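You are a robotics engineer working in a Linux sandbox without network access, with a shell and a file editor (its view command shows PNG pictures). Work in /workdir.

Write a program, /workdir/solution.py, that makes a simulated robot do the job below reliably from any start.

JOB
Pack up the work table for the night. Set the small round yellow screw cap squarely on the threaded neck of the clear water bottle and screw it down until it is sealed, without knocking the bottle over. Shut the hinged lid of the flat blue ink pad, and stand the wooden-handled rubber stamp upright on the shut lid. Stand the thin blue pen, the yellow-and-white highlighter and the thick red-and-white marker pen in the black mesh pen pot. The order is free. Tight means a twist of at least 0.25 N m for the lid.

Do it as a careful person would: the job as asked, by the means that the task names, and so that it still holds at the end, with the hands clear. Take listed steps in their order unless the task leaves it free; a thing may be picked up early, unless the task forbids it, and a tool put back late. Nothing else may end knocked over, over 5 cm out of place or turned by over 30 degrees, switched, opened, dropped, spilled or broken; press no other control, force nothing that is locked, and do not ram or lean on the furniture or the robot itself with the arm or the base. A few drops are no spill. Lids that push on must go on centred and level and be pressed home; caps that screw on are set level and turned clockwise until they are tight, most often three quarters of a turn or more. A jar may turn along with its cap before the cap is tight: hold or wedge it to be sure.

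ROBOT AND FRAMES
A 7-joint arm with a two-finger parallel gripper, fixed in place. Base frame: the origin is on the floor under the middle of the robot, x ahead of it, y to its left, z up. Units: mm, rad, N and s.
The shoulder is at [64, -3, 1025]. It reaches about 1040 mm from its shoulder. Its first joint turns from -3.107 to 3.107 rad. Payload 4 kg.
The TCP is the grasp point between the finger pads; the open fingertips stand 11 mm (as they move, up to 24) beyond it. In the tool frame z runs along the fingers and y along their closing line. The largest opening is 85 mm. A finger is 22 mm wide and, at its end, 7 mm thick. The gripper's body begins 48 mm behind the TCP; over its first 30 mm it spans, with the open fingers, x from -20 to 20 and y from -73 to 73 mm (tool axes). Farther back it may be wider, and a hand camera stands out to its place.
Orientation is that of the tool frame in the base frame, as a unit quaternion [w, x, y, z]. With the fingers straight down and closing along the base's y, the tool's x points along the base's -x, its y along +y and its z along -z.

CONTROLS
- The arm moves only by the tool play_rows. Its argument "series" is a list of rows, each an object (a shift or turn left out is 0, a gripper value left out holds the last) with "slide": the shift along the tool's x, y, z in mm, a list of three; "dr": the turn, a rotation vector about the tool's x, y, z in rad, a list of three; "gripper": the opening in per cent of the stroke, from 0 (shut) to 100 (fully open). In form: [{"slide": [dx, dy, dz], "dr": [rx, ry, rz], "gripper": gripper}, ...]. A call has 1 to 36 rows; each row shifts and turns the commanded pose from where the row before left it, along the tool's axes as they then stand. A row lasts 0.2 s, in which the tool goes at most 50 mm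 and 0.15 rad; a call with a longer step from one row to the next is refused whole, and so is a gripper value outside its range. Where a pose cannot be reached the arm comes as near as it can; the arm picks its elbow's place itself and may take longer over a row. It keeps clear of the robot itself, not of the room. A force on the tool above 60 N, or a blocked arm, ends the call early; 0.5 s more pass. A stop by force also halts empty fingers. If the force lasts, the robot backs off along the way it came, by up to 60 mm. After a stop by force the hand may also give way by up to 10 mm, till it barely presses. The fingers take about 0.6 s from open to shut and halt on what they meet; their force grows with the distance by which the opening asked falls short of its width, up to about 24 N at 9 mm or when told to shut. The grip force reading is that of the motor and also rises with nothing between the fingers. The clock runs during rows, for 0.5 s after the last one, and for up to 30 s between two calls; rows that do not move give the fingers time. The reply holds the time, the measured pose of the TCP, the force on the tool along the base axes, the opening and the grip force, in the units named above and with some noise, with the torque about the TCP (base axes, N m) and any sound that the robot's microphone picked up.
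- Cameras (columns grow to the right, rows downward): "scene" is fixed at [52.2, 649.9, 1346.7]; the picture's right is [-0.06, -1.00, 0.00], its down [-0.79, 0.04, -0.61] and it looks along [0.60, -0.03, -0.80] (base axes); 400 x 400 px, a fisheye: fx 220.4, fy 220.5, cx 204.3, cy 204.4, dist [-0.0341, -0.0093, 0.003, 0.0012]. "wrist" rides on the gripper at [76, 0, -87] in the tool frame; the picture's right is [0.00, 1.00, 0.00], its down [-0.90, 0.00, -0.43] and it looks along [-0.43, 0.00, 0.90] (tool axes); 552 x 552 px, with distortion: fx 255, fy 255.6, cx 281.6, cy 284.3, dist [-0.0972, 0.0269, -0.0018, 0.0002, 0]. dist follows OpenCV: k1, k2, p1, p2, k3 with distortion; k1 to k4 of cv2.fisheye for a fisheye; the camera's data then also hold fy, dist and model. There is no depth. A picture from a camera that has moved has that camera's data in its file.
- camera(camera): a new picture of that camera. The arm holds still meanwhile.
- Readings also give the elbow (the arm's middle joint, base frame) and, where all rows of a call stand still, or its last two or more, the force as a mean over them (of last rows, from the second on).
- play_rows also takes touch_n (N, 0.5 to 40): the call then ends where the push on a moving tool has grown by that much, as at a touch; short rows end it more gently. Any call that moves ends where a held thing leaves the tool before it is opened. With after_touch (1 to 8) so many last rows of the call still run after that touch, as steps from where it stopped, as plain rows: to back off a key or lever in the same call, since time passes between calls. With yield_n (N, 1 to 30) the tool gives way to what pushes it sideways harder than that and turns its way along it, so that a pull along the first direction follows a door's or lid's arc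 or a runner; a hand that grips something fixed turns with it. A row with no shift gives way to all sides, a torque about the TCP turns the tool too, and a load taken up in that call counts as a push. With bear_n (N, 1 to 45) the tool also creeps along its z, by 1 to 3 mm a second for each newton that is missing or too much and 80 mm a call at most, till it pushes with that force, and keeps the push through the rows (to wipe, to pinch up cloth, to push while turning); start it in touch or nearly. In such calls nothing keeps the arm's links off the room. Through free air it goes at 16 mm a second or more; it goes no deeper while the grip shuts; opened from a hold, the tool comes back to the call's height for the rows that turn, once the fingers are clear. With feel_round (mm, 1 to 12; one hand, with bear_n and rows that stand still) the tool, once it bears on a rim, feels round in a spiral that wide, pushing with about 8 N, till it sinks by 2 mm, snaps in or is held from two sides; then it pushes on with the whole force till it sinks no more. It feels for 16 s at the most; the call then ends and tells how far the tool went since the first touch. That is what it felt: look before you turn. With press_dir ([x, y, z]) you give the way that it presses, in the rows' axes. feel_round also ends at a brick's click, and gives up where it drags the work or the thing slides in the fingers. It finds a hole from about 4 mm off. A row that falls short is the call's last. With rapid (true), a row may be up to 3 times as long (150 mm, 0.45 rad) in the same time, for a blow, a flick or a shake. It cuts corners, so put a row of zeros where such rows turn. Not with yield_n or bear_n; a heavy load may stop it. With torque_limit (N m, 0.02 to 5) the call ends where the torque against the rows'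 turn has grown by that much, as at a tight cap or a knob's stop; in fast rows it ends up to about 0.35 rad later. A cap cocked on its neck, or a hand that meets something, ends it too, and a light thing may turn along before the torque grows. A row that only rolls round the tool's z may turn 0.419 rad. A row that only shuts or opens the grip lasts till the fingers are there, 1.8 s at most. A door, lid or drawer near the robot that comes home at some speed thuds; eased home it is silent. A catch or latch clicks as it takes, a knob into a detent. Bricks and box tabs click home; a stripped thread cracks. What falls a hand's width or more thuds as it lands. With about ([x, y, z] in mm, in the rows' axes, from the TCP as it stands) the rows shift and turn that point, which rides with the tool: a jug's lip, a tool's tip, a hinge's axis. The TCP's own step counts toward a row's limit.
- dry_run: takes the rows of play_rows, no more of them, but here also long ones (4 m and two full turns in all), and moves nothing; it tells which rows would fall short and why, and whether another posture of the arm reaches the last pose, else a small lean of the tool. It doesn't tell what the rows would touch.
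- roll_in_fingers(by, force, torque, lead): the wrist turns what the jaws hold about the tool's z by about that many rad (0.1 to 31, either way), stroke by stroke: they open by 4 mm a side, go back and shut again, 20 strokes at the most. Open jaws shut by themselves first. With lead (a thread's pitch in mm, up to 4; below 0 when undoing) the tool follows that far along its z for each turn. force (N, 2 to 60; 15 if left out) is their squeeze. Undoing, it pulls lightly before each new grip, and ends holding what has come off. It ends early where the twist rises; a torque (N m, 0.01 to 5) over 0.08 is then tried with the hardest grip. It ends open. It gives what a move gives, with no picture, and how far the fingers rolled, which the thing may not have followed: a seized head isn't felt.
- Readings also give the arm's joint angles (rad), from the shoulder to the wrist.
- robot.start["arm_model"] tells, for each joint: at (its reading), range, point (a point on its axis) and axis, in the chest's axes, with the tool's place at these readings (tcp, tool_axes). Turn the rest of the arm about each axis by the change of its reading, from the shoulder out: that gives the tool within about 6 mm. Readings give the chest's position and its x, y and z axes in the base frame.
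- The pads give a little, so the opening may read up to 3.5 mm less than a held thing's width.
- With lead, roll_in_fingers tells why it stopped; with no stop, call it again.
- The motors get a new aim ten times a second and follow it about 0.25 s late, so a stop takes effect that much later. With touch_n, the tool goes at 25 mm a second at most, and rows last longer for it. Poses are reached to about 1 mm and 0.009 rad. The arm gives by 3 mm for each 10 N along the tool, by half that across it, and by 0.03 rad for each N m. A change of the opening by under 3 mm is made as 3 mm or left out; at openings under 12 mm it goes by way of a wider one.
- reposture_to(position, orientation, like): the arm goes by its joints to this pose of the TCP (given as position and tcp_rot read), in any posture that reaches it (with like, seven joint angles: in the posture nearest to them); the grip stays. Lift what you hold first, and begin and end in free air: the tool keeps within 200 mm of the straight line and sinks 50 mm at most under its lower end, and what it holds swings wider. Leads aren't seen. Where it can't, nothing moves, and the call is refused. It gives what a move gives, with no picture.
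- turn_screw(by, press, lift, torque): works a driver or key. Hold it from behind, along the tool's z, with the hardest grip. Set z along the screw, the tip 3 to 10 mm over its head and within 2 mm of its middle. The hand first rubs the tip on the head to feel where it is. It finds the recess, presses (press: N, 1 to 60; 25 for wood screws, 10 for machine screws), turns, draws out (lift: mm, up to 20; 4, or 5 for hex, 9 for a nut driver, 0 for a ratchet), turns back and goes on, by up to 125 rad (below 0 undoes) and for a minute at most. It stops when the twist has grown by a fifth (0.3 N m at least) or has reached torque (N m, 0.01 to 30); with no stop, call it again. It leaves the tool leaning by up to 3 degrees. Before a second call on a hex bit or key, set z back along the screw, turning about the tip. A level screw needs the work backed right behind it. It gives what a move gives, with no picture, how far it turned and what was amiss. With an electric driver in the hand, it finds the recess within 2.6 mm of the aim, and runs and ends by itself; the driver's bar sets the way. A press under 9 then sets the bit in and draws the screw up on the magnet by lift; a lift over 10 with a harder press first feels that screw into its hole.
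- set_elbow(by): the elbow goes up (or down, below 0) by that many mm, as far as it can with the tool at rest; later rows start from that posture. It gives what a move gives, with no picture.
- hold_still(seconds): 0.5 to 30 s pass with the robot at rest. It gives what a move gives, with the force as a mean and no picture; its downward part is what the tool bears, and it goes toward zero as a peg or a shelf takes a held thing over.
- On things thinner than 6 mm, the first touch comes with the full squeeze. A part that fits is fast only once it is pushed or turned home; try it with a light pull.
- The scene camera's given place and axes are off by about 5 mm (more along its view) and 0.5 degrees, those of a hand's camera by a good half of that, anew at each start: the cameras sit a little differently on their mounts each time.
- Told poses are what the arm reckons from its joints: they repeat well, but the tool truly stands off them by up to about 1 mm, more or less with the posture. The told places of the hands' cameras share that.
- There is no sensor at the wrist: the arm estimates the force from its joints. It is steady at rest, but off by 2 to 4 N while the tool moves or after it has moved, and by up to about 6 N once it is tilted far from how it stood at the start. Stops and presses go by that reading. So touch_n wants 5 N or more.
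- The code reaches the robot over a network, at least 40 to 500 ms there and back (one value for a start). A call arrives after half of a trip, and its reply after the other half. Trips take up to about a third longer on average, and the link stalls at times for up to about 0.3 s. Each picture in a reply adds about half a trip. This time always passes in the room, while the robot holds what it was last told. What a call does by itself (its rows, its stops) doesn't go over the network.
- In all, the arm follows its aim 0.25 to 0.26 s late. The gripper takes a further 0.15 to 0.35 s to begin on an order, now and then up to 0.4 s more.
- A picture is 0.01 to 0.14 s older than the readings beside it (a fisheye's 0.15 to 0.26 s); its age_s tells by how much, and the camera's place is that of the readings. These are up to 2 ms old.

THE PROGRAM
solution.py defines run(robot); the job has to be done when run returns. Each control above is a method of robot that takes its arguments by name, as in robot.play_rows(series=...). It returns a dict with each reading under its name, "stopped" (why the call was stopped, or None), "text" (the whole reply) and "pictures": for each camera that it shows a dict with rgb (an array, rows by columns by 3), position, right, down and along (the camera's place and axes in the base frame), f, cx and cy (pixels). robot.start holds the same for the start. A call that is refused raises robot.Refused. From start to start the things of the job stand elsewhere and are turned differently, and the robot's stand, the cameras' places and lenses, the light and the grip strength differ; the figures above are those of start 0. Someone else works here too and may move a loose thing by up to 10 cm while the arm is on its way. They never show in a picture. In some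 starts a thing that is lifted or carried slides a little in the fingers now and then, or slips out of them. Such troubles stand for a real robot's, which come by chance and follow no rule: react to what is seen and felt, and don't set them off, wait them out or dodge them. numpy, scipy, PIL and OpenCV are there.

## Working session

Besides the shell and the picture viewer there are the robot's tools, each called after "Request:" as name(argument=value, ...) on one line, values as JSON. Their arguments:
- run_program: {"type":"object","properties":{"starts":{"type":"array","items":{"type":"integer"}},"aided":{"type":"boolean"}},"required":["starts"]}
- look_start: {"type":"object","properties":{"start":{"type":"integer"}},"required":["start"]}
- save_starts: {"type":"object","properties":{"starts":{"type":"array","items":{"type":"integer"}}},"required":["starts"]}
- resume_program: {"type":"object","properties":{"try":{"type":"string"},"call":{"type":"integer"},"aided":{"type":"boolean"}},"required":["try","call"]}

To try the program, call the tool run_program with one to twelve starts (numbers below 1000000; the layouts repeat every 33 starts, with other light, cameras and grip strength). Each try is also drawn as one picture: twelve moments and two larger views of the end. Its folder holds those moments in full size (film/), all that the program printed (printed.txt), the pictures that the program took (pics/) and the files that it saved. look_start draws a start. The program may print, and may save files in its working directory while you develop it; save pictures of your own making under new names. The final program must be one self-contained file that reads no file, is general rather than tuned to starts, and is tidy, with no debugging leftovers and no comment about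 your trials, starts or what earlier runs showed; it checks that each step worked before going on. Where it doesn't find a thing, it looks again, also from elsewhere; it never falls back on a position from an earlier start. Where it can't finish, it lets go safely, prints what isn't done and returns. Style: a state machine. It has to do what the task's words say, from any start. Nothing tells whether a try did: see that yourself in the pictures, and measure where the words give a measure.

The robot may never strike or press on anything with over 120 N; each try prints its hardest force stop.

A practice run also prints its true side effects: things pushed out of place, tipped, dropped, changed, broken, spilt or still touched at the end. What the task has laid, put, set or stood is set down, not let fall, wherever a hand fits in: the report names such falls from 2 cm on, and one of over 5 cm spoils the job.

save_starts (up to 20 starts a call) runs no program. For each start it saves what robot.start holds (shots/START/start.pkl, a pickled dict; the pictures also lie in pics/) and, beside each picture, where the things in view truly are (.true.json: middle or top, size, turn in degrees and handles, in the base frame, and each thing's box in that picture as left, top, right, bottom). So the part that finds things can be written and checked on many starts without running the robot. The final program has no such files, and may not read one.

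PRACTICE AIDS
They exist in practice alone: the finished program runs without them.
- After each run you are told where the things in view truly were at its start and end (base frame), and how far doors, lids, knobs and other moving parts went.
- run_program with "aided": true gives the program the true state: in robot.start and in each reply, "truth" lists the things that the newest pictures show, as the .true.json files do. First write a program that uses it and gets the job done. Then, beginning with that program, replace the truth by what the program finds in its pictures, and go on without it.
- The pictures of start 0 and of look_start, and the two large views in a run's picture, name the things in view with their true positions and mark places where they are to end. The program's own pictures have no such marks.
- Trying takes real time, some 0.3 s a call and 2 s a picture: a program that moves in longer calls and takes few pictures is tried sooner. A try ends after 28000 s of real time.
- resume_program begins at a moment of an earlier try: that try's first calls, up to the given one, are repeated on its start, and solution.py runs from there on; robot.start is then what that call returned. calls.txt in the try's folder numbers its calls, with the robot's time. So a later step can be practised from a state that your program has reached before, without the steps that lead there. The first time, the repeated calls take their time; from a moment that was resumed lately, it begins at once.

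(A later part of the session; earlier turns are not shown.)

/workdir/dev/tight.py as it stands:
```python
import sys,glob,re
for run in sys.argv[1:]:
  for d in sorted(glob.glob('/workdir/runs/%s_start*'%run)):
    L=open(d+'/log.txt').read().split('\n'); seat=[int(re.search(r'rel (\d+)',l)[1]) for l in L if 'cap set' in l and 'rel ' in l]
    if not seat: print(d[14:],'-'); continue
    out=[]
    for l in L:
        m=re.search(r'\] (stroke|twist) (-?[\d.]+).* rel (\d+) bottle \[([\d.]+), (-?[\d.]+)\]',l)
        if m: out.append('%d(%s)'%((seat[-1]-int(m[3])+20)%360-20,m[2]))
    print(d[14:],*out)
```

Request:
run_program(starts=[225,234,210,221,243,208,241,216,226,222,247,258], aided=true)

```text
start 225: the program ran to its end; ended at 531 s after 327 calls; force stops 0; side effects: none; picture: runs/060_start225/film.png
truly, at the start (base frame, mm): water bottle middle [450.0, 365.0, 886.0], turned -58.0 degrees; ink pad lid middle [324.0, 495.0, 822.0], turned to 110.0 degrees (shut 0.0, open 180.0); rubber stamp middle [419.0, 175.0, 817.0], turned 32.0 degrees; ink pad middle [370.0, 523.0, 786.0], turned 121.0 degrees; pen middle [530.0, 55.0, 785.0], turned 7.0 degrees; pen pot middle [718.0, 124.0, 829.0], turned 50.0 degrees; highlighter middle [490.0, -47.0, 788.0], turned 0.0 degrees; marker pen middle [391.0, -101.0, 789.0], turned 0.0 degrees; marker pen cap middle [392.0, -49.0, 789.0], turned 0.0 degrees; highlighter cap middle [491.0, 0.0, 788.0], turned 0.0 degrees; kitchen scale tare button middle [594.0, -175.0, 799.0], slid to -0.0 (shut 0.0, open 2.0); kitchen scale middle [680.0, -120.0, 789.0], turned -90.0 degrees; index card middle [605.0, -300.0, 780.0], turned -85.0 degrees; spray bottle trigger middle [867.0, -16.0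, 1005.0], turned to -0.0 degrees (shut 0.0, open 20.0)
truly, at the end (base frame, mm): water bottle middle [445.0, 361.0, 886.0], turned -94.0 degrees; ink pad lid middle [371.0, 524.0, 794.0], turned to -0.0 degrees (shut 0.0, open 180.0); rubber stamp middle [367.0, 521.0, 833.0], turned 172.0 degrees; pen middle [702.0, 107.0, 849.0], turned -62.0 degrees; pen pot middle [712.0, 128.0, 829.0], turned 48.0 degrees; highlighter middle [716.0, 110.0, 838.0], turned 30.0 degrees; marker pen middle [722.0, 143.0, 843.0], turned 31.0 degrees; marker pen cap middle [722.0, 143.0, 896.0], turned 31.0 degrees; highlighter cap middle [716.0, 110.0, 885.0], turned 30.0 degrees; lid middle [445.0, 361.0, 990.0], turned -170.0 degrees; spray bottle trigger middle [867.0, -16.0, 1005.0], turned to -0.0 degrees (shut 0.0, open 20.0); pencil middle [865.0, 110.0, 784.0], turned -81.0 degrees; sponge middle [875.0, 285.0, 796.0]; kitchen scale middle [680.0, -120.0, 789.0], turned -90.0 degrees; poetry book cover middle [680.0, 466.0, 811.0], turned to -0.0 degrees (shut 0.0, open 180.0); book middle [680.0, 462.0, 795.0], turned -90.0 degrees
truly, parts that move: ink pad lid turns from 0 (shut) to 180 (open) degrees: 110 at the start, -0 to 110 on the way, -0 at the end; kitchen scale tare button slides from 0 (shut) to 2 (open) mm: -0 at the start, -0 to -0 on the way, -0 at the end; spray bottle trigger turns from 0 (shut) to 20 (open) degrees: -0 at the start, -0 to -0 on the way, -0 at the end; poetry book cover turns from 0 (shut) to 180 (open) degrees: -0 at the start, -0 to -0 on the way, -0 at the end; desk fan vanes turns from 0 (shut) to 180 (open) degrees: -0 at the start, -0 to -0 on the way, -0 at the end; left table drawer slides from 0 (shut) to 330 (open) mm: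 0 at the start, 0 to 0 on the way, 0 at the end; middle table drawer slides from 0 (shut) to 330 (open) mm: 0 at the start, 0 to 0 on the way, 0 at the end; desk fan speed dial turns from 0 (shut) to 120 (open) degrees: 0 at the start, 0 to 0 on the way, 0 at the end
The cap is tight: it holds a twist of 0.31 N m.

start 234: the program ran to its end; ended at 525 s after 325 calls; force stops 0; side effects: none; picture: runs/060_start234/film.png
truly, at the start (base frame, mm): water bottle middle [592.0, 36.0, 886.0], turned 111.0 degrees; ink pad lid middle [505.0, 182.0, 822.0], turned to 110.0 degrees (shut 0.0, open 180.0); rubber stamp middle [678.0, 232.0, 817.0], turned 46.0 degrees; ink pad middle [456.0, 203.0, 786.0], turned -113.0 degrees; pen middle [444.0, 29.0, 785.0], turned -95.0 degrees; pen pot middle [744.0, 86.0, 829.0], turned 54.0 degrees; highlighter middle [590.0, -97.0, 788.0], turned 0.0 degrees; marker pen middle [491.0, -151.0, 789.0], turned 0.0 degrees; marker pen cap middle [492.0, -99.0, 789.0], turned 0.0 degrees; highlighter cap middle [591.0, -50.0, 788.0], turned 0.0 degrees; kitchen scale tare button middle [694.0, -225.0, 799.0], slid to -0.0 (shut 0.0, open 2.0)
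truly, at the end (base frame, mm): water bottle middle [592.0, 35.0, 886.0], turned -60.0 degrees; ink pad lid middle [456.0, 203.0, 794.0], turned to -0.0 degrees (shut 0.0, open 180.0); rubber stamp middle [455.0, 201.0, 833.0], turned 66.0 degrees; ink pad middle [456.0, 203.0, 786.0], turned -113.0 degrees; pen middle [737.0, 94.0, 843.0], turned -139.0 degrees; pen pot middle [740.0, 84.0, 829.0], turned 57.0 degrees; highlighter middle [744.0, 65.0, 851.0], turned 105.0 degrees; marker pen middle [755.0, 81.0, 842.0], turned 62.0 degrees; lid middle [592.0, 35.0, 990.0], turned -42.0 degrees; marker pen cap middle [765.0, 64.0, 891.0], turned 62.0 degrees; highlighter cap middle [744.0, 65.0, 804.0], turned 105.0 degrees; poetry book cover middle [780.0, 416.0, 811.0], turned to -0.0 degrees (shut 0.0, open 180.0); book middle [780.0, 412.0, 795.0], turned -90.0 degrees; middle table drawer middle [598.0, -25.0, 657.0], slid to 0.0 (shut 0.0, open 330.0); pencil middle [965.0, 60.0, 784.0], turned -81.0 degrees; sponge middle [975.0, 235.0, 796.0]
truly, parts that move: ink pad lid turns from 0 (shut) to 180 (open) degrees: 110 at the start, -0 to 110 on the way, -0 at the end; kitchen scale tare button slides from 0 (shut) to 2 (open) mm: -0 at the start, -0 to -0 on the way, -0 at the end; poetry book cover turns from 0 (shut) to 180 (open) degrees: -0 at the start, -0 to -0 on the way, -0 at the end; middle table drawer slides from 0 (shut) to 330 (open) mm: 0 at the start, 0 to 0 on the way, 0 at the end; left table drawer slides from 0 (shut) to 330 (open) mm: 0 at the start, 0 to 0 on the way, 0 at the end; spray bottle trigger turns from 0 (shut) to 20 (open) degrees: -0 at the start, -0 to -0 on the way, -0 at the end; desk fan vanes turns from 0 (shut) to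 180 (open) degrees: -0 at the start, -0 to -0 on the way, -0 at the end; right table drawer slides from 0 (shut) to 330 (open) mm: 0 at the start, 0 to 0 on the way, 0 at the end
The cap is tight: it holds a twist of 0.31 N m.

start 210: the program ran to its end; ended at 1373 s after 771 calls; force stops 0; side effects: water was pushed out of place; picture: runs/060_start210/film.png
truly, at the start (base frame, mm): water bottle middle [784.0, 201.0, 886.0], turned -150.0 degrees; ink pad lid middle [469.0, 429.0, 822.0], turned to 110.0 degrees (shut 0.0, open 180.0); rubber stamp middle [650.0, 206.0, 817.0], turned 128.0 degrees; ink pad middle [520.0, 444.0, 786.0], turned 106.0 degrees; pen middle [474.0, 6.0, 785.0], turned 110.0 degrees; pen pot middle [714.0, 88.0, 829.0], turned 19.0 degrees; highlighter middle [590.0, -97.0, 788.0], turned 0.0 degrees; marker pen middle [491.0, -151.0, 789.0], turned 0.0 degrees; marker pen cap middle [492.0, -99.0, 789.0], turned 0.0 degrees; highlighter cap middle [591.0, -50.0, 788.0], turned 0.0 degrees; kitchen scale tare button middle [694.0, -225.0, 799.0], slid to -0.0 (shut 0.0, open 2.0); lid middle [560.0, 200.0, 786.0], turned -90.0 degrees
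truly, at the end (base frame, mm): water bottle middle [746.0, 195.0, 886.0], turned -91.0 degrees; ink pad lid middle [522.0, 445.0, 794.0], turned to -0.0 degrees (shut 0.0, open 180.0); rubber stamp middle [516.0, 446.0, 833.0], turned -92.0 degrees; ink pad middle [522.0, 445.0, 786.0], turned 106.0 degrees; pen middle [708.0, 67.0, 851.0], turned -158.0 degrees; pen pot middle [716.0, 87.0, 829.0], turned 21.0 degrees; highlighter middle [701.0, 79.0, 852.0], turned 105.0 degrees; marker pen middle [727.0, 104.0, 843.0], turned 36.0 degrees; lid middle [746.0, 195.0, 990.0], turned 141.0 degrees; marker pen cap middle [727.0, 104.0, 896.0], turned 36.0 degrees; highlighter cap middle [702.0, 78.0, 804.0], turned 105.0 degrees; poetry book cover middle [780.0, 416.0, 811.0], turned to -0.0 degrees (shut 0.0, open 180.0); book middle [780.0, 412.0, 795.0], turned -90.0 degrees; sponge middle [975.0, 235.0, 796.0]; pencil middle [965.0, 60.0, 784.0], turned -81.0 degrees; desk fan vanes middle [1123.0, 100.0, 1045.0], turned to -0.0 degrees (shut 0.0, open 180.0)
truly, parts that move: ink pad lid turns from 0 (shut) to 180 (open) degrees: 110 at the start, -0 to 110 on the way, -0 at the end; kitchen scale tare button slides from 0 (shut) to 2 (open) mm: -0 at the start, -0 to -0 on the way, -0 at the end; poetry book cover turns from 0 (shut) to 180 (open) degrees: -0 at the start, -0 to -0 on the way, -0 at the end; left table drawer slides from 0 (shut) to 330 (open) mm: 0 at the start, 0 to 0 on the way, 0 at the end; middle table drawer slides from 0 (shut) to 330 (open) mm: 0 at the start, 0 to 0 on the way, 0 at the end; desk fan vanes turns from 0 (shut) to 180 (open) degrees: -0 at the start, -0 to -0 on the way, -0 at the end
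Trouble with sealing the bottle: it slipped out of the fingers.
Trouble with sealing the bottle: the twist on the cap stays too low.
Trouble with sealing the bottle: the twist on the cap stays too low.
Trouble with sealing the bottle: the twist on the cap stays too low.
Not done: sealing the bottle.

start 221: the program ran to its end; ended at 674 s after 390 calls; force stops 0; side effects: none; picture: runs/060_start221/film.png
truly, at the start (base frame, mm): water bottle middle [624.0, 65.0, 886.0], turned 55.0 degrees; ink pad lid middle [449.0, 513.0, 822.0], turned to 110.0 degrees (shut 0.0, open 180.0); rubber stamp middle [523.0, 339.0, 817.0], turned -24.0 degrees; ink pad middle [459.0, 566.0, 786.0], turned 169.0 degrees; pen middle [436.0, 165.0, 785.0], turned -71.0 degrees; pen pot middle [585.0, 203.0, 829.0], turned 83.0 degrees; highlighter middle [540.0, -47.0, 788.0], turned 0.0 degrees; marker pen middle [441.0, -101.0, 789.0], turned 0.0 degrees
truly, at the end (base frame, mm): water bottle middle [620.0, 62.0, 886.0], turned 21.0 degrees; ink pad lid middle [460.0, 566.0, 794.0], turned to -0.0 degrees (shut 0.0, open 180.0); rubber stamp middle [454.0, 566.0, 833.0], turned 115.0 degrees; ink pad middle [460.0, 566.0, 786.0], turned 169.0 degrees; pen middle [557.0, 201.0, 854.0], turned -38.0 degrees; pen pot middle [585.0, 203.0, 829.0], turned 83.0 degrees; highlighter middle [597.0, 214.0, 851.0], turned -37.0 degrees; marker pen middle [594.0, 186.0, 843.0], turned -86.0 degrees; marker pen cap middle [594.0, 186.0, 896.0], turned -86.0 degrees; lid middle [620.0, 62.0, 990.0], turned 15.0 degrees; highlighter cap middle [597.0, 214.0, 804.0], turned -37.0 degrees; middle table drawer middle [548.0, 25.0, 657.0], slid to 0.0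 (shut 0.0, open 330.0); kitchen scale tare button middle [644.0, -175.0, 799.0], slid to -0.0 (shut 0.0, open 2.0); kitchen scale middle [730.0, -120.0, 789.0], turned -90.0 degrees; poetry book cover middle [730.0, 466.0, 811.0], turned to -0.0 degrees (shut 0.0, open 180.0); book middle [730.0, 462.0, 795.0], turned -90.0 degrees
truly, parts that move: ink pad lid turns from 0 (shut) to 180 (open) degrees: 110 at the start, -0 to 110 on the way, -0 at the end; poetry book cover turns from 0 (shut) to 180 (open) degrees: -0 at the start, -0 to -0 on the way, -0 at the end; spray bottle trigger turns from 0 (shut) to 20 (open) degrees: -0 at the start, -0 to -0 on the way, -0 at the end; left table drawer slides from 0 (shut) to 330 (open) mm: 0 at the start, 0 to 0 on the way, 0 at the end; middle table drawer slides from 0 (shut) to 330 (open) mm: 0 at the start, 0 to 0 on the way, 0 at the end; kitchen scale tare button slides from 0 (shut) to 2 (open) mm: -0 at the start, -0 to -0 on the way, -0 at the end
Trouble with sealing the bottle: it slipped out of the fingers.
The cap is tight: it holds a twist of 0.33 N m.

start 243: the program ran to its end; ended at 656 s after 400 calls; force stops 0; side effects: none; picture: runs/060_start243/film.png
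truly, at the start (base frame, mm): water bottle middle [784.0, 201.0, 886.0], turned -150.0 degrees; ink pad lid middle [469.0, 429.0, 822.0], turned to 110.0 degrees (shut 0.0, open 180.0); rubber stamp middle [650.0, 206.0, 817.0], turned 128.0 degrees; ink pad middle [520.0, 444.0, 786.0], turned 106.0 degrees; pen middle [474.0, 6.0, 785.0], turned 110.0 degrees; pen pot middle [714.0, 88.0, 829.0], turned 19.0 degrees; highlighter middle [590.0, -97.0, 788.0], turned 0.0 degrees; marker pen middle [491.0, -151.0, 789.0], turned 0.0 degrees; marker pen cap middle [492.0, -99.0, 789.0], turned 0.0 degrees; highlighter cap middle [591.0, -50.0, 788.0], turned 0.0 degrees; lid middle [560.0, 200.0, 786.0], turned -90.0 degrees
truly, at the end (base frame, mm): water bottle middle [774.0, 204.0, 886.0], turned 36.0 degrees; ink pad lid middle [522.0, 445.0, 794.0], turned to -0.0 degrees (shut 0.0, open 180.0); rubber stamp middle [522.0, 448.0, 833.0], turned -92.0 degrees; ink pad middle [522.0, 445.0, 786.0], turned 106.0 degrees; pen middle [719.0, 89.0, 842.0], turned 153.0 degrees; pen pot middle [711.0, 85.0, 829.0], turned 19.0 degrees; highlighter middle [699.0, 74.0, 851.0], turned -17.0 degrees; marker pen middle [722.0, 103.0, 843.0], turned 35.0 degrees; marker pen cap middle [722.0, 103.0, 896.0], turned 35.0 degrees; lid middle [774.0, 204.0, 990.0], turned 149.0 degrees; highlighter cap middle [699.0, 74.0, 804.0], turned -17.0 degrees; middle table drawer middle [598.0, -25.0, 657.0], slid to 0.0 (shut 0.0, open 330.0); poetry book cover middle [780.0, 416.0, 811.0], turned to -0.0 degrees (shut 0.0, open 180.0); book middle [780.0, 412.0, 795.0], turned -90.0 degrees; kitchen scale middle [780.0, -170.0, 789.0], turned -90.0 degrees; kitchen scale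 tare button middle [694.0, -225.0, 799.0], slid to -0.0 (shut 0.0, open 2.0)
truly, parts that move: ink pad lid turns from 0 (shut) to 180 (open) degrees: 110 at the start, -0 to 110 on the way, -0 at the end; poetry book cover turns from 0 (shut) to 180 (open) degrees: -0 at the start, -0 to -0 on the way, -0 at the end; middle table drawer slides from 0 (shut) to 330 (open) mm: 0 at the start, 0 to 0 on the way, 0 at the end; kitchen scale tare button slides from 0 (shut) to 2 (open) mm: -0 at the start, -0 to -0 on the way, -0 at the end; spray bottle trigger turns from 0 (shut) to 20 (open) degrees: -0 at the start, -0 to -0 on the way, -0 at the end; desk fan vanes turns from 0 (shut) to 180 (open) degrees: -0 at the start, -0 to -0 on the way, -0 at the end; left table drawer slides from 0 (shut) to 330 (open) mm: 0 at the start, 0 to 0 on the way, 0 at the end
The cap is tight: it holds a twist of 0.32 N m.

start 208: the program ran to its end; ended at 499 s after 278 calls; force stops 0; side effects: none; picture: runs/060_start208/film.png
truly, at the start (base frame, mm): water bottle middle [624.0, 139.0, 886.0], turned -79.0 degrees; ink pad lid middle [467.0, 335.0, 822.0], turned to 110.0 degrees (shut 0.0, open 180.0); rubber stamp middle [462.0, 130.0, 817.0], turned 1.0 degrees; ink pad middle [514.0, 361.0, 786.0], turned 118.0 degrees; pen middle [396.0, 32.0, 785.0], turned 64.0 degrees; pen pot middle [767.0, 83.0, 829.0], turned -156.0 degrees; highlighter middle [540.0, -97.0, 788.0], turned 0.0 degrees; marker pen middle [441.0, -151.0, 789.0], turned 0.0 degrees; lid middle [510.0, 200.0, 786.0], turned -90.0 degrees
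truly, at the end (base frame, mm): water bottle middle [626.0, 141.0, 886.0], turned 111.0 degrees; ink pad lid middle [515.0, 362.0, 794.0], turned to -0.0 degrees (shut 0.0, open 180.0); rubber stamp middle [515.0, 361.0, 833.0], turned 62.0 degrees; ink pad middle [515.0, 362.0, 786.0], turned 118.0 degrees; pen middle [771.0, 84.0, 842.0], turned -5.0 degrees; pen pot middle [764.0, 84.0, 829.0], turned -157.0 degrees; highlighter middle [769.0, 68.0, 851.0], turned 80.0 degrees; marker pen middle [774.0, 99.0, 843.0], turned 37.0 degrees; lid middle [626.0, 141.0, 990.0], turned 179.0 degrees; marker pen cap middle [774.0, 99.0, 896.0], turned 37.0 degrees; highlighter cap middle [769.0, 68.0, 804.0], turned 80.0 degrees; kitchen scale middle [730.0, -170.0, 789.0], turned -90.0 degrees; spray bottle middle [930.0, -100.0, 915.0], turned -70.0 degrees; pencil middle [915.0, 60.0, 784.0], turned -81.0 degrees; middle table drawer middle [548.0, -25.0, 657.0], slid to 0.0 (shut 0.0, open 330.0); sponge middle [925.0, 235.0, 796.0]
truly, parts that move: ink pad lid turns from 0 (shut) to 180 (open) degrees: 110 at the start, 0 to 110 on the way, -0 at the end; poetry book cover turns from 0 (shut) to 180 (open) degrees: -0 at the start, -0 to -0 on the way, -0 at the end; spray bottle trigger turns from 0 (shut) to 20 (open) degrees: -0 at the start, -0 to -0 on the way, -0 at the end; left table drawer slides from 0 (shut) to 330 (open) mm: 0 at the start, 0 to 0 on the way, 0 at the end; middle table drawer slides from 0 (shut) to 330 (open) mm: 0 at the start, 0 to 0 on the way, 0 at the end; kitchen scale tare button slides from 0 (shut) to 2 (open) mm: -0 at the start, -0 to -0 on the way, -0 at the end; desk fan vanes turns from 0 (shut) to 180 (open) degrees: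 -0 at the start, -0 to -0 on the way, -0 at the end; desk fan speed dial turns from 0 (shut) to 120 (open) degrees: 0 at the start, 0 to 0 on the way, 0 at the end
The cap is tight: it holds a twist of 0.40 N m.

start 241: the program ran to its end; ended at 513 s after 292 calls; force stops 0; side effects: none; picture: runs/060_start241/film.png
truly, at the start (base frame, mm): water bottle middle [624.0, 139.0, 886.0], turned -79.0 degrees; ink pad lid middle [467.0, 336.0, 822.0], turned to 110.0 degrees (shut 0.0, open 180.0); rubber stamp middle [462.0, 130.0, 817.0], turned 1.0 degrees; ink pad middle [514.0, 361.0, 786.0], turned 118.0 degrees; pen middle [396.0, 32.0, 785.0], turned 64.0 degrees; pen pot middle [767.0, 83.0, 829.0], turned -156.0 degrees; highlighter middle [541.0, -97.0, 788.0], turned 0.0 degrees; marker pen middle [441.0, -151.0, 789.0], turned 0.0 degrees; lid middle [510.0, 200.0, 786.0], turned -90.0 degrees; highlighter cap middle [541.0, -50.0, 788.0], turned 0.0 degrees; marker pen cap middle [442.0, -98.0, 789.0], turned 0.0 degrees
truly, at the end (base frame, mm): water bottle middle [624.0, 136.0, 886.0], turned 110.0 degrees; ink pad lid middle [514.0, 361.0, 794.0], turned to -0.0 degrees (shut 0.0, open 180.0); rubber stamp middle [513.0, 361.0, 833.0], turned 61.0 degrees; ink pad middle [514.0, 361.0, 786.0], turned 118.0 degrees; pen middle [764.0, 84.0, 843.0], turned -4.0 degrees; pen pot middle [757.0, 85.0, 829.0], turned -158.0 degrees; highlighter middle [761.0, 67.0, 851.0], turned 79.0 degrees; marker pen middle [766.0, 98.0, 843.0], turned 34.0 degrees; lid middle [624.0, 136.0, 990.0], turned 178.0 degrees; marker pen cap middle [766.0, 98.0, 896.0], turned 34.0 degrees; highlighter cap middle [761.0, 67.0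, 804.0], turned 79.0 degrees; kitchen scale middle [730.0, -170.0, 789.0], turned -90.0 degrees; spray bottle middle [930.0, -100.0, 915.0], turned -70.0 degrees; pencil middle [915.0, 60.0, 784.0], turned -81.0 degrees; middle table drawer middle [548.0, -25.0, 657.0], slid to 0.0 (shut 0.0, open 330.0); sponge middle [925.0, 235.0, 796.0]
truly, parts that move: ink pad lid turns from 0 (shut) to 180 (open) degrees: 110 at the start, 0 to 110 on the way, -0 at the end; poetry book cover turns from 0 (shut) to 180 (open) degrees: -0 at the start, -0 to -0 on the way, -0 at the end; spray bottle trigger turns from 0 (shut) to 20 (open) degrees: -0 at the start, -0 to -0 on the way, -0 at the end; middle table drawer slides from 0 (shut) to 330 (open) mm: 0 at the start, 0 to 0 on the way, 0 at the end; kitchen scale tare button slides from 0 (shut) to 2 (open) mm: -0 at the start, -0 to -0 on the way, -0 at the end; desk fan vanes turns from 0 (shut) to 180 (open) degrees: -0 at the start, -0 to -0 on the way, -0 at the end; desk fan speed dial turns from 0 (shut) to 120 (open) degrees: 0 at the start, 0 to 0 on the way, 0 at the end
Trouble with standing the thin pen in the pot: the fingers did not close on it squarely.
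The cap is tight: it holds a twist of 0.32 N m.

start 216: the program ran to its end; ended at 499 s after 303 calls; force stops 0; side effects: none; picture: runs/060_start216/film.png
truly, at the start (base frame, mm): water bottle middle [629.0, 115.0, 886.0], turned 95.0 degrees; ink pad lid middle [510.0, 396.0, 822.0], turned to 110.0 degrees (shut 0.0, open 180.0); rubber stamp middle [813.0, 253.0, 817.0], turned 101.0 degrees; ink pad middle [520.0, 343.0, 786.0], turned 10.0 degrees; pen middle [478.0, 107.0, 785.0], turned 142.0 degrees; pen pot middle [799.0, 132.0, 829.0], turned -16.0 degrees; highlighter middle [540.0, -97.0, 788.0], turned 0.0 degrees; marker pen middle [441.0, -151.0, 789.0], turned 0.0 degrees
truly, at the end (base frame, mm): water bottle middle [624.0, 115.0, 886.0], turned -73.0 degrees; ink pad lid middle [521.0, 343.0, 794.0], turned to -0.0 degrees (shut 0.0, open 180.0); rubber stamp middle [520.0, 344.0, 833.0], turned 142.0 degrees; ink pad middle [521.0, 343.0, 786.0], turned 10.0 degrees; pen middle [800.0, 152.0, 850.0], turned 41.0 degrees; pen pot middle [799.0, 132.0, 829.0], turned -16.0 degrees; highlighter middle [802.0, 114.0, 838.0], turned 35.0 degrees; marker pen middle [813.0, 146.0, 844.0], turned 34.0 degrees; highlighter cap middle [802.0, 114.0, 885.0], turned 35.0 degrees; lid middle [624.0, 115.0, 990.0], turned -172.0 degrees; marker pen cap middle [815.0, 144.0, 896.0], turned 34.0 degrees; spray bottle trigger middle [917.0, -66.0, 1005.0], turned to -0.0 degrees (shut 0.0, open 20.0); spray bottle middle [930.0, -100.0, 915.0], turned -70.0 degrees; pencil middle [915.0, 60.0, 784.0], turned -81.0 degrees; kitchen scale middle [730.0, -170.0, 789.0], turned -90.0 degrees; sponge middle [925.0,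 235.0, 796.0]
truly, parts that move: ink pad lid turns from 0 (shut) to 180 (open) degrees: 110 at the start, -0 to 110 on the way, -0 at the end; poetry book cover turns from 0 (shut) to 180 (open) degrees: -0 at the start, -0 to -0 on the way, -0 at the end; spray bottle trigger turns from 0 (shut) to 20 (open) degrees: -0 at the start, -0 to -0 on the way, -0 at the end; left table drawer slides from 0 (shut) to 330 (open) mm: 0 at the start, 0 to 0 on the way, 0 at the end; desk fan vanes turns from 0 (shut) to 180 (open) degrees: -0 at the start, -0 to -0 on the way, -0 at the end; desk fan speed dial turns from 0 (shut) to 120 (open) degrees: 0 at the start, 0 to 0 on the way, 0 at the end; kitchen scale tare button slides from 0 (shut) to 2 (open) mm: -0 at the start, -0 to -0 on the way, -0 at the end
Trouble with standing the marker pen in the pot: it slipped out of the fingers.
The cap is tight: it holds a twist of 0.28 N m.

start 226: the program ran to its end; ended at 548 s after 301 calls; force stops 0; side effects: none; picture: runs/060_start226/film.png
truly, at the start (base frame, mm): water bottle middle [420.0, 140.0, 886.0], turned 111.0 degrees; ink pad lid middle [391.0, 505.0, 822.0], turned to 110.1 degrees (shut 0.0, open 180.0); rubber stamp middle [500.0, 441.0, 817.0], turned -142.0 degrees; ink pad middle [338.0, 495.0, 786.0], turned -80.0 degrees; pen middle [532.0, 46.0, 785.0], turned 2.0 degrees; pen pot middle [702.0, 118.0, 829.0], turned 171.0 degrees; highlighter middle [491.0, -47.0, 788.0], turned 0.0 degrees; marker pen middle [391.0, -101.0, 789.0], turned 0.0 degrees; lid middle [460.0, 250.0, 786.0], turned -90.0 degrees
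truly, at the end (base frame, mm): water bottle middle [421.0, 139.0, 886.0], turned -58.0 degrees; ink pad lid middle [338.0, 496.0, 794.0], turned to -0.0 degrees (shut 0.0, open 180.0); rubber stamp middle [339.0, 495.0, 833.0], turned 18.0 degrees; ink pad middle [338.0, 496.0, 786.0], turned -80.0 degrees; pen middle [715.0, 120.0, 844.0], turned 119.0 degrees; pen pot middle [702.0, 118.0, 829.0], turned 171.0 degrees; highlighter middle [682.0, 125.0, 852.0], turned -15.0 degrees; marker pen middle [686.0, 110.0, 856.0], turned -13.0 degrees; highlighter cap middle [685.0, 121.0, 805.0], turned -15.0 degrees; marker pen cap middle [706.0, 107.0, 808.0], turned -13.0 degrees; lid middle [421.0, 139.0, 990.0], turned -120.0 degrees; kitchen scale middle [680.0, -120.0, 789.0], turned -90.0 degrees; spray bottle middle [880.0, -50.0, 915.0], turned -70.0 degrees; pencil middle [865.0, 110.0, 784.0], turned -81.0 degrees; index card middle [605.0, -300.0, 780.0], turned -85.0 degrees; sponge middle [875.0, 285.0, 796.0]
truly, parts that move: ink pad lid turns from 0 (shut) to 180 (open) degrees: 110.1 at the start, -0 to 110.1 on the way, -0 at the end; poetry book cover turns from 0 (shut) to 180 (open) degrees: -0 at the start, -0 to -0 on the way, -0 at the end; desk fan vanes turns from 0 (shut) to 180 (open) degrees: -0 at the start, -0 to -0 on the way, -0 at the end; spray bottle trigger turns from 0 (shut) to 20 (open) degrees: -0 at the start, -0 to -0 on the way, -0 at the end; left table drawer slides from 0 (shut) to 330 (open) mm: 0 at the start, 0 to 0 on the way, 0 at the end; right table drawer slides from 0 (shut) to 330 (open) mm: 0 at the start, 0 to 0 on the way, 0 at the end; history book cover turns from 0 (shut) to 180 (open) degrees: -0 at the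 start, -0 to -0 on the way, -0 at the end; kitchen scale tare button slides from 0 (shut) to 2 (open) mm: -0 at the start, -0 to -0 on the way, -0 at the end
Trouble with standing the thin pen in the pot: the arm has no free way there.
Trouble with standing the thin pen in the pot: the arm has no free way there.
The cap is tight: it holds a twist of 0.34 N m.

start 222: the program ran to its end; ended at 502 s after 309 calls; force stops 0; side effects: none; picture: runs/060_start222/film.png
truly, at the start (base frame, mm): water bottle middle [524.0, 78.0, 886.0], turned 116.0 degrees; ink pad lid middle [418.0, 476.0, 822.0], turned to 110.0 degrees (shut 0.0, open 180.0); rubber stamp middle [673.0, 336.0, 817.0], turned 30.0 degrees; ink pad middle [432.0, 424.0, 786.0], turned 16.0 degrees; pen middle [363.0, 69.0, 785.0], turned 91.0 degrees; pen pot middle [680.0, 94.0, 829.0], turned 21.0 degrees; highlighter middle [540.0, -47.0, 788.0], turned 0.0 degrees; marker pen middle [441.0, -101.0, 789.0], turned 0.0 degrees
truly, at the end (base frame, mm): water bottle middle [523.0, 81.0, 886.0], turned -53.0 degrees; ink pad lid middle [432.0, 424.0, 794.0], turned to -0.0 degrees (shut 0.0, open 180.0); rubber stamp middle [434.0, 423.0, 833.0], turned 15.0 degrees; ink pad middle [432.0, 424.0, 786.0], turned 16.0 degrees; pen middle [688.0, 86.0, 843.0], turned 5.0 degrees; pen pot middle [680.0, 94.0, 829.0], turned 21.0 degrees; highlighter middle [694.0, 105.0, 850.0], turned 77.0 degrees; marker pen middle [680.0, 115.0, 844.0], turned 58.0 degrees; lid middle [523.0, 81.0, 990.0], turned -40.0 degrees; marker pen cap middle [677.0, 118.0, 896.0], turned 58.0 degrees; highlighter cap middle [691.0, 88.0, 806.0], turned 77.0 degrees; kitchen scale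 middle [730.0, -120.0, 789.0], turned -90.0 degrees; kitchen scale tare button middle [644.0, -175.0, 799.0], slid to -0.0 (shut 0.0, open 2.0); spray bottle trigger middle [917.0, -16.0, 1005.0], turned to -0.0 degrees (shut 0.0, open 20.0); spray bottle middle [930.0, -50.0, 915.0], turned -70.0 degrees; index card middle [655.0, -300.0, 780.0], turned -85.0 degrees
truly, parts that move: ink pad lid turns from 0 (shut) to 180 (open) degrees: 110 at the start, 0 to 110 on the way, -0 at the end; poetry book cover turns from 0 (shut) to 180 (open) degrees: -0 at the start, -0 to -0 on the way, -0 at the end; spray bottle trigger turns from 0 (shut) to 20 (open) degrees: -0 at the start, -0 to -0 on the way, -0 at the end; left table drawer slides from 0 (shut) to 330 (open) mm: 0 at the start, 0 to 0 on the way, 0 at the end; middle table drawer slides from 0 (shut) to 330 (open) mm: 0 at the start, 0 to 0 on the way, 0 at the end; kitchen scale tare button slides from 0 (shut) to 2 (open) mm: -0 at the start, -0 to -0 on the way, -0 at the end; desk fan vanes turns from 0 (shut) to 180 (open) degrees: -0 at the start, -0 to -0 on the way, -0 at the end; desk fan speed dial turns from 0 (shut) to 120 (open) degrees: 0 at the start, 0 to 0 on the way, 0 at the end
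Trouble with standing the stamp on the pad: it slipped out of the fingers.
The cap is tight: it holds a twist of 0.35 N m.

start 247: the program ran to its end; ended at 519 s after 311 calls; force stops 0; side effects: none; picture: runs/060_start247/film.png
truly, at the start (base frame, mm): water bottle middle [551.0, 269.0, 886.0], turned -18.0 degrees; ink pad lid middle [401.0, 358.0, 822.0], turned to 110.0 degrees (shut 0.0, open 180.0); rubber stamp middle [512.0, 356.0, 817.0], turned 84.0 degrees; ink pad middle [373.0, 404.0, 786.0], turned -148.0 degrees; pen middle [453.0, -188.0, 785.0], turned 97.0 degrees; pen pot middle [616.0, 86.0, 829.0], turned 89.0 degrees; highlighter middle [490.0, -47.0, 788.0], turned 0.0 degrees; marker pen middle [391.0, -101.0, 789.0], turned 0.0 degrees
truly, at the end (base frame, mm): water bottle middle [553.0, 269.0, 886.0], turned 174.0 degrees; ink pad lid middle [373.0, 405.0, 794.0], turned to -0.0 degrees (shut 0.0, open 180.0); rubber stamp middle [373.0, 405.0, 833.0], turned 104.0 degrees; ink pad middle [373.0, 405.0, 786.0], turned -148.0 degrees; pen middle [620.0, 83.0, 843.0], turned 178.0 degrees; pen pot middle [616.0, 86.0, 829.0], turned 89.0 degrees; highlighter middle [627.0, 69.0, 851.0], turned 102.0 degrees; marker pen middle [620.0, 104.0, 843.0], turned 58.0 degrees; marker pen cap middle [620.0, 104.0, 896.0], turned 58.0 degrees; highlighter cap middle [627.0, 69.0, 804.0], turned 102.0 degrees; middle table drawer middle [498.0, 25.0, 657.0], slid to 0.0 (shut 0.0, open 330.0); kitchen scale middle [680.0, -120.0, 789.0], turned -90.0 degrees; kitchen scale tare button middle [594.0, -175.0, 799.0], slid to -0.0 (shut 0.0, open 2.0); pencil middle [865.0, 110.0, 784.0], turned -81.0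 degrees; poetry book cover middle [680.0, 466.0, 811.0], turned to -0.0 degrees (shut 0.0, open 180.0); book middle [680.0, 462.0, 795.0], turned -90.0 degrees
truly, parts that move: ink pad lid turns from 0 (shut) to 180 (open) degrees: 110 at the start, -0 to 110 on the way, -0 at the end; poetry book cover turns from 0 (shut) to 180 (open) degrees: -0 at the start, -0 to -0 on the way, -0 at the end; desk fan vanes turns from 0 (shut) to 180 (open) degrees: -0 at the start, -0 to -0 on the way, -0 at the end; spray bottle trigger turns from 0 (shut) to 20 (open) degrees: -0 at the start, -0 to -0 on the way, -0 at the end; left table drawer slides from 0 (shut) to 330 (open) mm: 0 at the start, 0 to 0 on the way, 0 at the end; middle table drawer slides from 0 (shut) to 330 (open) mm: 0 at the start, 0 to 0 on the way, 0 at the end; kitchen scale tare button slides from 0 (shut) to 2 (open) mm: -0 at the start, -0 to -0 on the way, -0 at the end; right table drawer slides from 0 (shut) to 330 (open) mm: 0 at the start, 0 to 0 on the way, 0 at the end
The cap is tight: it holds a twist of 0.33 N m.

start 258: the program ran to its end; ended at 708 s after 388 calls; force stops 0; side effects: none; picture: runs/060_start258/film.png
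truly, at the start (base frame, mm): water bottle middle [450.0, 365.0, 886.0], turned -58.0 degrees; ink pad lid middle [324.0, 495.0, 822.0], turned to 110.0 degrees (shut 0.0, open 180.0); rubber stamp middle [419.0, 175.0, 817.0], turned 32.0 degrees; ink pad middle [370.0, 523.0, 786.0], turned 121.0 degrees; pen middle [530.0, 55.0, 785.0], turned 7.0 degrees; pen pot middle [718.0, 124.0, 829.0], turned 50.0 degrees; highlighter middle [490.0, -47.0, 788.0], turned 0.0 degrees; marker pen middle [391.0, -101.0, 789.0], turned 0.0 degrees; lid middle [460.0, 250.0, 786.0], turned -90.0 degrees; marker pen cap middle [392.0, -49.0, 789.0], turned 0.0 degrees; highlighter cap middle [491.0, 0.0, 788.0], turned 0.0 degrees
truly, at the end (base frame, mm): water bottle middle [444.0, 368.0, 886.0], turned -20.0 degrees; ink pad lid middle [371.0, 524.0, 794.0], turned to -0.0 degrees (shut 0.0, open 180.0); rubber stamp middle [370.0, 527.0, 833.0], turned 173.0 degrees; pen middle [705.0, 112.0, 846.0], turned -67.0 degrees; pen pot middle [718.0, 124.0, 829.0], turned 50.0 degrees; highlighter middle [721.0, 107.0, 838.0], turned 22.0 degrees; marker pen middle [726.0, 139.0, 843.0], turned 36.0 degrees; marker pen cap middle [726.0, 139.0, 896.0], turned 36.0 degrees; highlighter cap middle [721.0, 107.0, 885.0], turned 22.0 degrees; lid middle [444.0, 368.0, 990.0], turned -171.0 degrees; sponge middle [875.0, 285.0, 796.0]; poetry book cover middle [680.0, 466.0, 811.0], turned to -0.0 degrees (shut 0.0, open 180.0); book middle [680.0, 462.0, 795.0], turned -90.0 degrees; pencil middle [865.0, 110.0, 784.0], turned -81.0 degrees; spray bottle trigger middle [867.0, -16.0, 1005.0], turned to -0.0 degrees (shut 0.0, open 20.0); book label middle [832.0, 450.0,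 780.0], turned -90.0 degrees
truly, parts that move: ink pad lid turns from 0 (shut) to 180 (open) degrees: 110 at the start, -0 to 110 on the way, -0 at the end; poetry book cover turns from 0 (shut) to 180 (open) degrees: -0 at the start, -0 to -0 on the way, -0 at the end; spray bottle trigger turns from 0 (shut) to 20 (open) degrees: -0 at the start, -0 to -0 on the way, -0 at the end; desk fan vanes turns from 0 (shut) to 180 (open) degrees: -0 at the start, -0 to -0 on the way, -0 at the end; left table drawer slides from 0 (shut) to 330 (open) mm: 0 at the start, 0 to 0 on the way, 0 at the end; middle table drawer slides from 0 (shut) to 330 (open) mm: 0 at the start, 0 to 0 on the way, 0 at the end; kitchen scale tare button slides from 0 (shut) to 2 (open) mm: -0 at the start, -0 to -0 on the way, -0 at the end; desk fan speed dial turns from 0 (shut) to 120 (open) degrees: 0 at the start, 0 to 0 on the way, 0 at the end
Trouble with standing the highlighter in the pot: it slipped out of the fingers.
Trouble with standing the thin pen in the pot: the arm has no free way there.
Trouble with standing the thin pen in the pot: the arm has no free way there.
Trouble with standing the thin pen in the pot: it slipped out of the fingers.
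The cap is tight: it holds a twist of 0.35 N m.
```

```bash
cd /workdir; python3 dev/tight.py 060 | cut -c1-330; sed -n '/== set_cap/,$p' runs/060_start210/log.txt | grep "stroke\|palm\|twist\|pinpoint\|STOP\|TROUBLE" | cut -c1-210 | head -24
```

```text
060_start208 215(3.80) 271(0.25) 271(0.40)
060_start210 42(0.80) 91(-0.08) 142(-0.05) 191(-0.09) 242(-0.14) 264(-0.05) 267(-0.03) 270(0.02) 271(0.13) 270(0.05) 270(0.07) 270(0.13) 271(0.14) 270(0.26) 270(0.22) 271(0.19) 271(0.17) 270(0.09) 271(0.11) 271(0.30) 271(0.24) 271(0.20) 271(0.18) 270(0.14) 270(0.18) 270(0.22)
060_start216 214(3.80) 263(0.22) 271(0.28)
060_start221 214(3.80) 271(0.22) 271(0.18) 270(0.17) 271(0.33)
060_start222 214(3.80) 270(0.22) 270(0.35)
060_start225 214(3.80) 265(0.13) 269(0.13) 270(0.24) 269(0.31)
060_start226 208(3.80) 269(0.25) 269(0.34)
060_start234 214(3.80) 270(0.39) 270(0.31)
060_start241 205(3.80) 270(0.27) 270(0.32)
060_start243 41(0.80) 91(-0.01) 141(0.08) 190(0.04) 240(0.01) 264(0.08) 268(0.13) 270(0.23) 269(0.32)
060_start247 97(1.80) 210(-0.09) 269(0.08) 270(0.33)
060_start258 143(3.80) 256(-0.05) 338(0.04) -16(0.24) -16(0.35)
[512] pinpoint [783.2,202.2,0.2,1.6] 0.50 [0.74, 0.66, 0.63] [784.0, 201.0, 886.0] axis [0.28,0.27,-0.92]
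[530] stroke 0.80 [-0.1,0.4,206.3] [-2.5,-1.6,-0.1] rel 100 bottle [783.0, 201.0] yaw -150 tilt 0 cap [783.0, 201.0, 993.0] tilt 0 []
[558] pinpoint [782.6,202.,0.2,2.2] 0.09 [0.97, 0.98, 0.99] [783.0, 201.0, 886.0] axis [0.3,0.31,-0.9]
[576] palm 28.64 [-0.2,-0.4,26.6] [0.25,-0.69,-1.57] 0.02 [-0.13,-0.12,0.03]
[586] twist -0.08 3 [783.,201.6,997.5] rel 51 bottle [783.0, 200.0] yaw -152 tilt 0 cap [783.0, 200.0, 992.0] tilt 0 []
[606] palm 28.48 [2.3,0.8,25.9] [0.35,-0.89,-1.4] -0.01 [0.03,-0.15,0.07]
[617] twist -0.05 6 [782.7,201.3,997.5] rel 0 bottle [783.0, 200.0] yaw -152 tilt 0 cap [783.0, 200.0, 991.0] tilt 0 []
[636] palm 28.37 [1.7,-0.9,27.2] [0.05,-0.07,-1.88] 0.07 [-0.17,-0.28,-0.06]
[647] twist -0.09 9 [782.7,201.3,997.5] rel 311 bottle [783.0, 200.0] yaw -153 tilt 0 cap [783.0, 200.0, 991.0] tilt 0 []
[666] palm 28.29 [2.3,0.1,25.7] [-0.19,-1.64,-1.72] 0.11 [-0.24,-0.5,-0.09]
[678] twist -0.14 12 [782.6,200.7,997.5] rel 260 bottle [783.0, 199.0] yaw -154 tilt 0 cap [783.0, 199.0, 990.0] tilt 0 []
[697] palm 28.23 [-0.1,2.5,27.] [-0.99,0.38,-1.3] -0.12 [0.33,0.2,0.27]
[708] twist -0.05 15 [780.8,201.6,997.5] rel 238 bottle [781.0, 200.0] yaw 178 tilt 0 cap [781.0, 200.0, 990.0] tilt 0 []
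[728] palm 28.31 [-1.1,1.,26.6] [-1.12,0.48,-0.93] 0.09 [0.03,-0.11,0.31]
[739] twist -0.03 18 [779.8,203.,997.5] rel 235 bottle [780.0, 201.0] yaw 131 tilt 0 cap [780.0, 201.0, 990.0] tilt 0 []
[757] palm 28.26 [-1.,0.4,26.9] [-0.98,-1.81,-1.] 0.07 [-0.04,-0.05,0.16]
[768] twist 0.02 21 [777.8,202.3,997.5] rel 232 bottle [778.0, 201.0] yaw 85 tilt 0 cap [778.0, 201.0, 990.0] tilt 0 []
[787] palm 28.30 [-2.1,-0.4,26.4] [-1.09,-1.53,-1.3] 0.06 [0.22,0.08,0.12]
[798] twist 0.13 24 [775.5,201.2,997.5] rel 231 bottle [776.0, 200.0] yaw 36 tilt 0 cap [776.0, 200.0, 990.0] tilt 0 []
[817] palm 28.43 [1.4,0.9,26.9] [-1.1,-0.42,-0.95] 0.07 [-0.1,-0.09,0.11]
[828] twist 0.05 27 [773.1,201.2,997.5] rel 232 bottle [773.0, 200.0] yaw -14 tilt 0 cap [773.0, 200.0, 990.0] tilt 0 []
[846] palm 28.53 [-1.4,-0.1,26.4] [-1.48,-0.7,-1.22] 0.02 [-0.03,0.2,0.25]
[858] twist 0.07 30 [771.2,200.9,997.5] rel 232 bottle [771.0, 199.0] yaw -64 tilt 0 cap [771.0, 199.0, 990.0] tilt 0 []
[876] palm 28.64 [-3.4,-1.,27.8] [-0.87,-0.24,-1.23] -0.02 [0.3,0.22,0.33]
```

```bash
cd /workdir && wc -l src/*.py && grep -n "def \|^class \|^[A-Z_]* *=" src/80_job.py
```

```text
    28 src/00_head.py
    90 src/10_geometry.py
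   215 src/20_arm.py
   177 src/30_planner.py
   149 src/40_camera.py
   127 src/50_things.py
   200 src/60_finding.py
   355 src/70_scene.py
   762 src/80_job.py
  2103 total
3:PEN_GRIPS = (114.0, 102.0, 85.0, 65.0, 45.0, 25.0)
4:FLIP_TILT = 0.95
5:NUDGES = (75.0, 30.0)
8:def grasps(seen):
41:def pick_path(grasp):
45:def centring_paths(grasp, cap):
53:def stroke(middle, about, span):
58:def looks_at_neck(neck, R):
64:def lid_ways(scene):
86:def stamp_ways(scene, hold):
98:def pen_standing(scene, hold, heading):
104:def pen_ways(scene, hold):
110:    def crowding(balls, scale):
132:def cap_ways(scene, hold):
142:def likeliest_seat(misses, doubt):
150:    def distances(offset):
159:def palm_ways(scene):
172:def table_ways(scene, hold, form):
201:def righting_ways(scene, hold):
206:def nudge_ways(scene, thing):
233:TASKS = {PAD: "shutting the ink pad", STAMP: "standing the stamp on the pad",
235:GOALS = {PAD: PAD, CAP: BOTTLE, STAMP: PAD, **dict.fromkeys(PENS, POT)}
236:TRIES = 12
237:TIGHT = 0.25
238:PALM_FORCE = 48.0
240:SEAT_TRIES = 28
243:class Job:
255:    def __init__(self, robot):
267:    def run(self):
287:    def survey(self):
299:    def choose(self):
318:    def needed(self):
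324:    def missing(self):
327:    def possible_forms(self, thing):
331:    def change_form(self, thing, form):
335:    def note_form(self, thing):
339:    def search(self):
351:    def recheck(self):
363:    def finish_task(self):
367:    def review(self):
383:    def take_up_again(self, tasks):
389:    def recover(self):
410:    def near_bottle(self):
413:    def let_go(self):
424:    def deliveries(self, form):
433:    def touched(self):
438:    def pick_ways(self):
459:    def pick(self):
478:    def come_down(self, grasp):
504:    def grip(self):
511:    def centre_cap(self, poses):
525:    def lower(self, stand, slack):
533:    def release(self, away):
541:    def put_down(self):
552:    def nudge(self):
572:    def shut_lid(self):
603:    def set_stamp(self):
615:    def stamp_stands(self):
627:    def stand_pen(self):
650:    def twisting(self, start, point, course):
660:    def set_cap(self):
688:    def screw_cap(self):
701:    def tighten_cap(self):
725:    def palm_stroke(self, start, point, span):
761:def run(robot):
```

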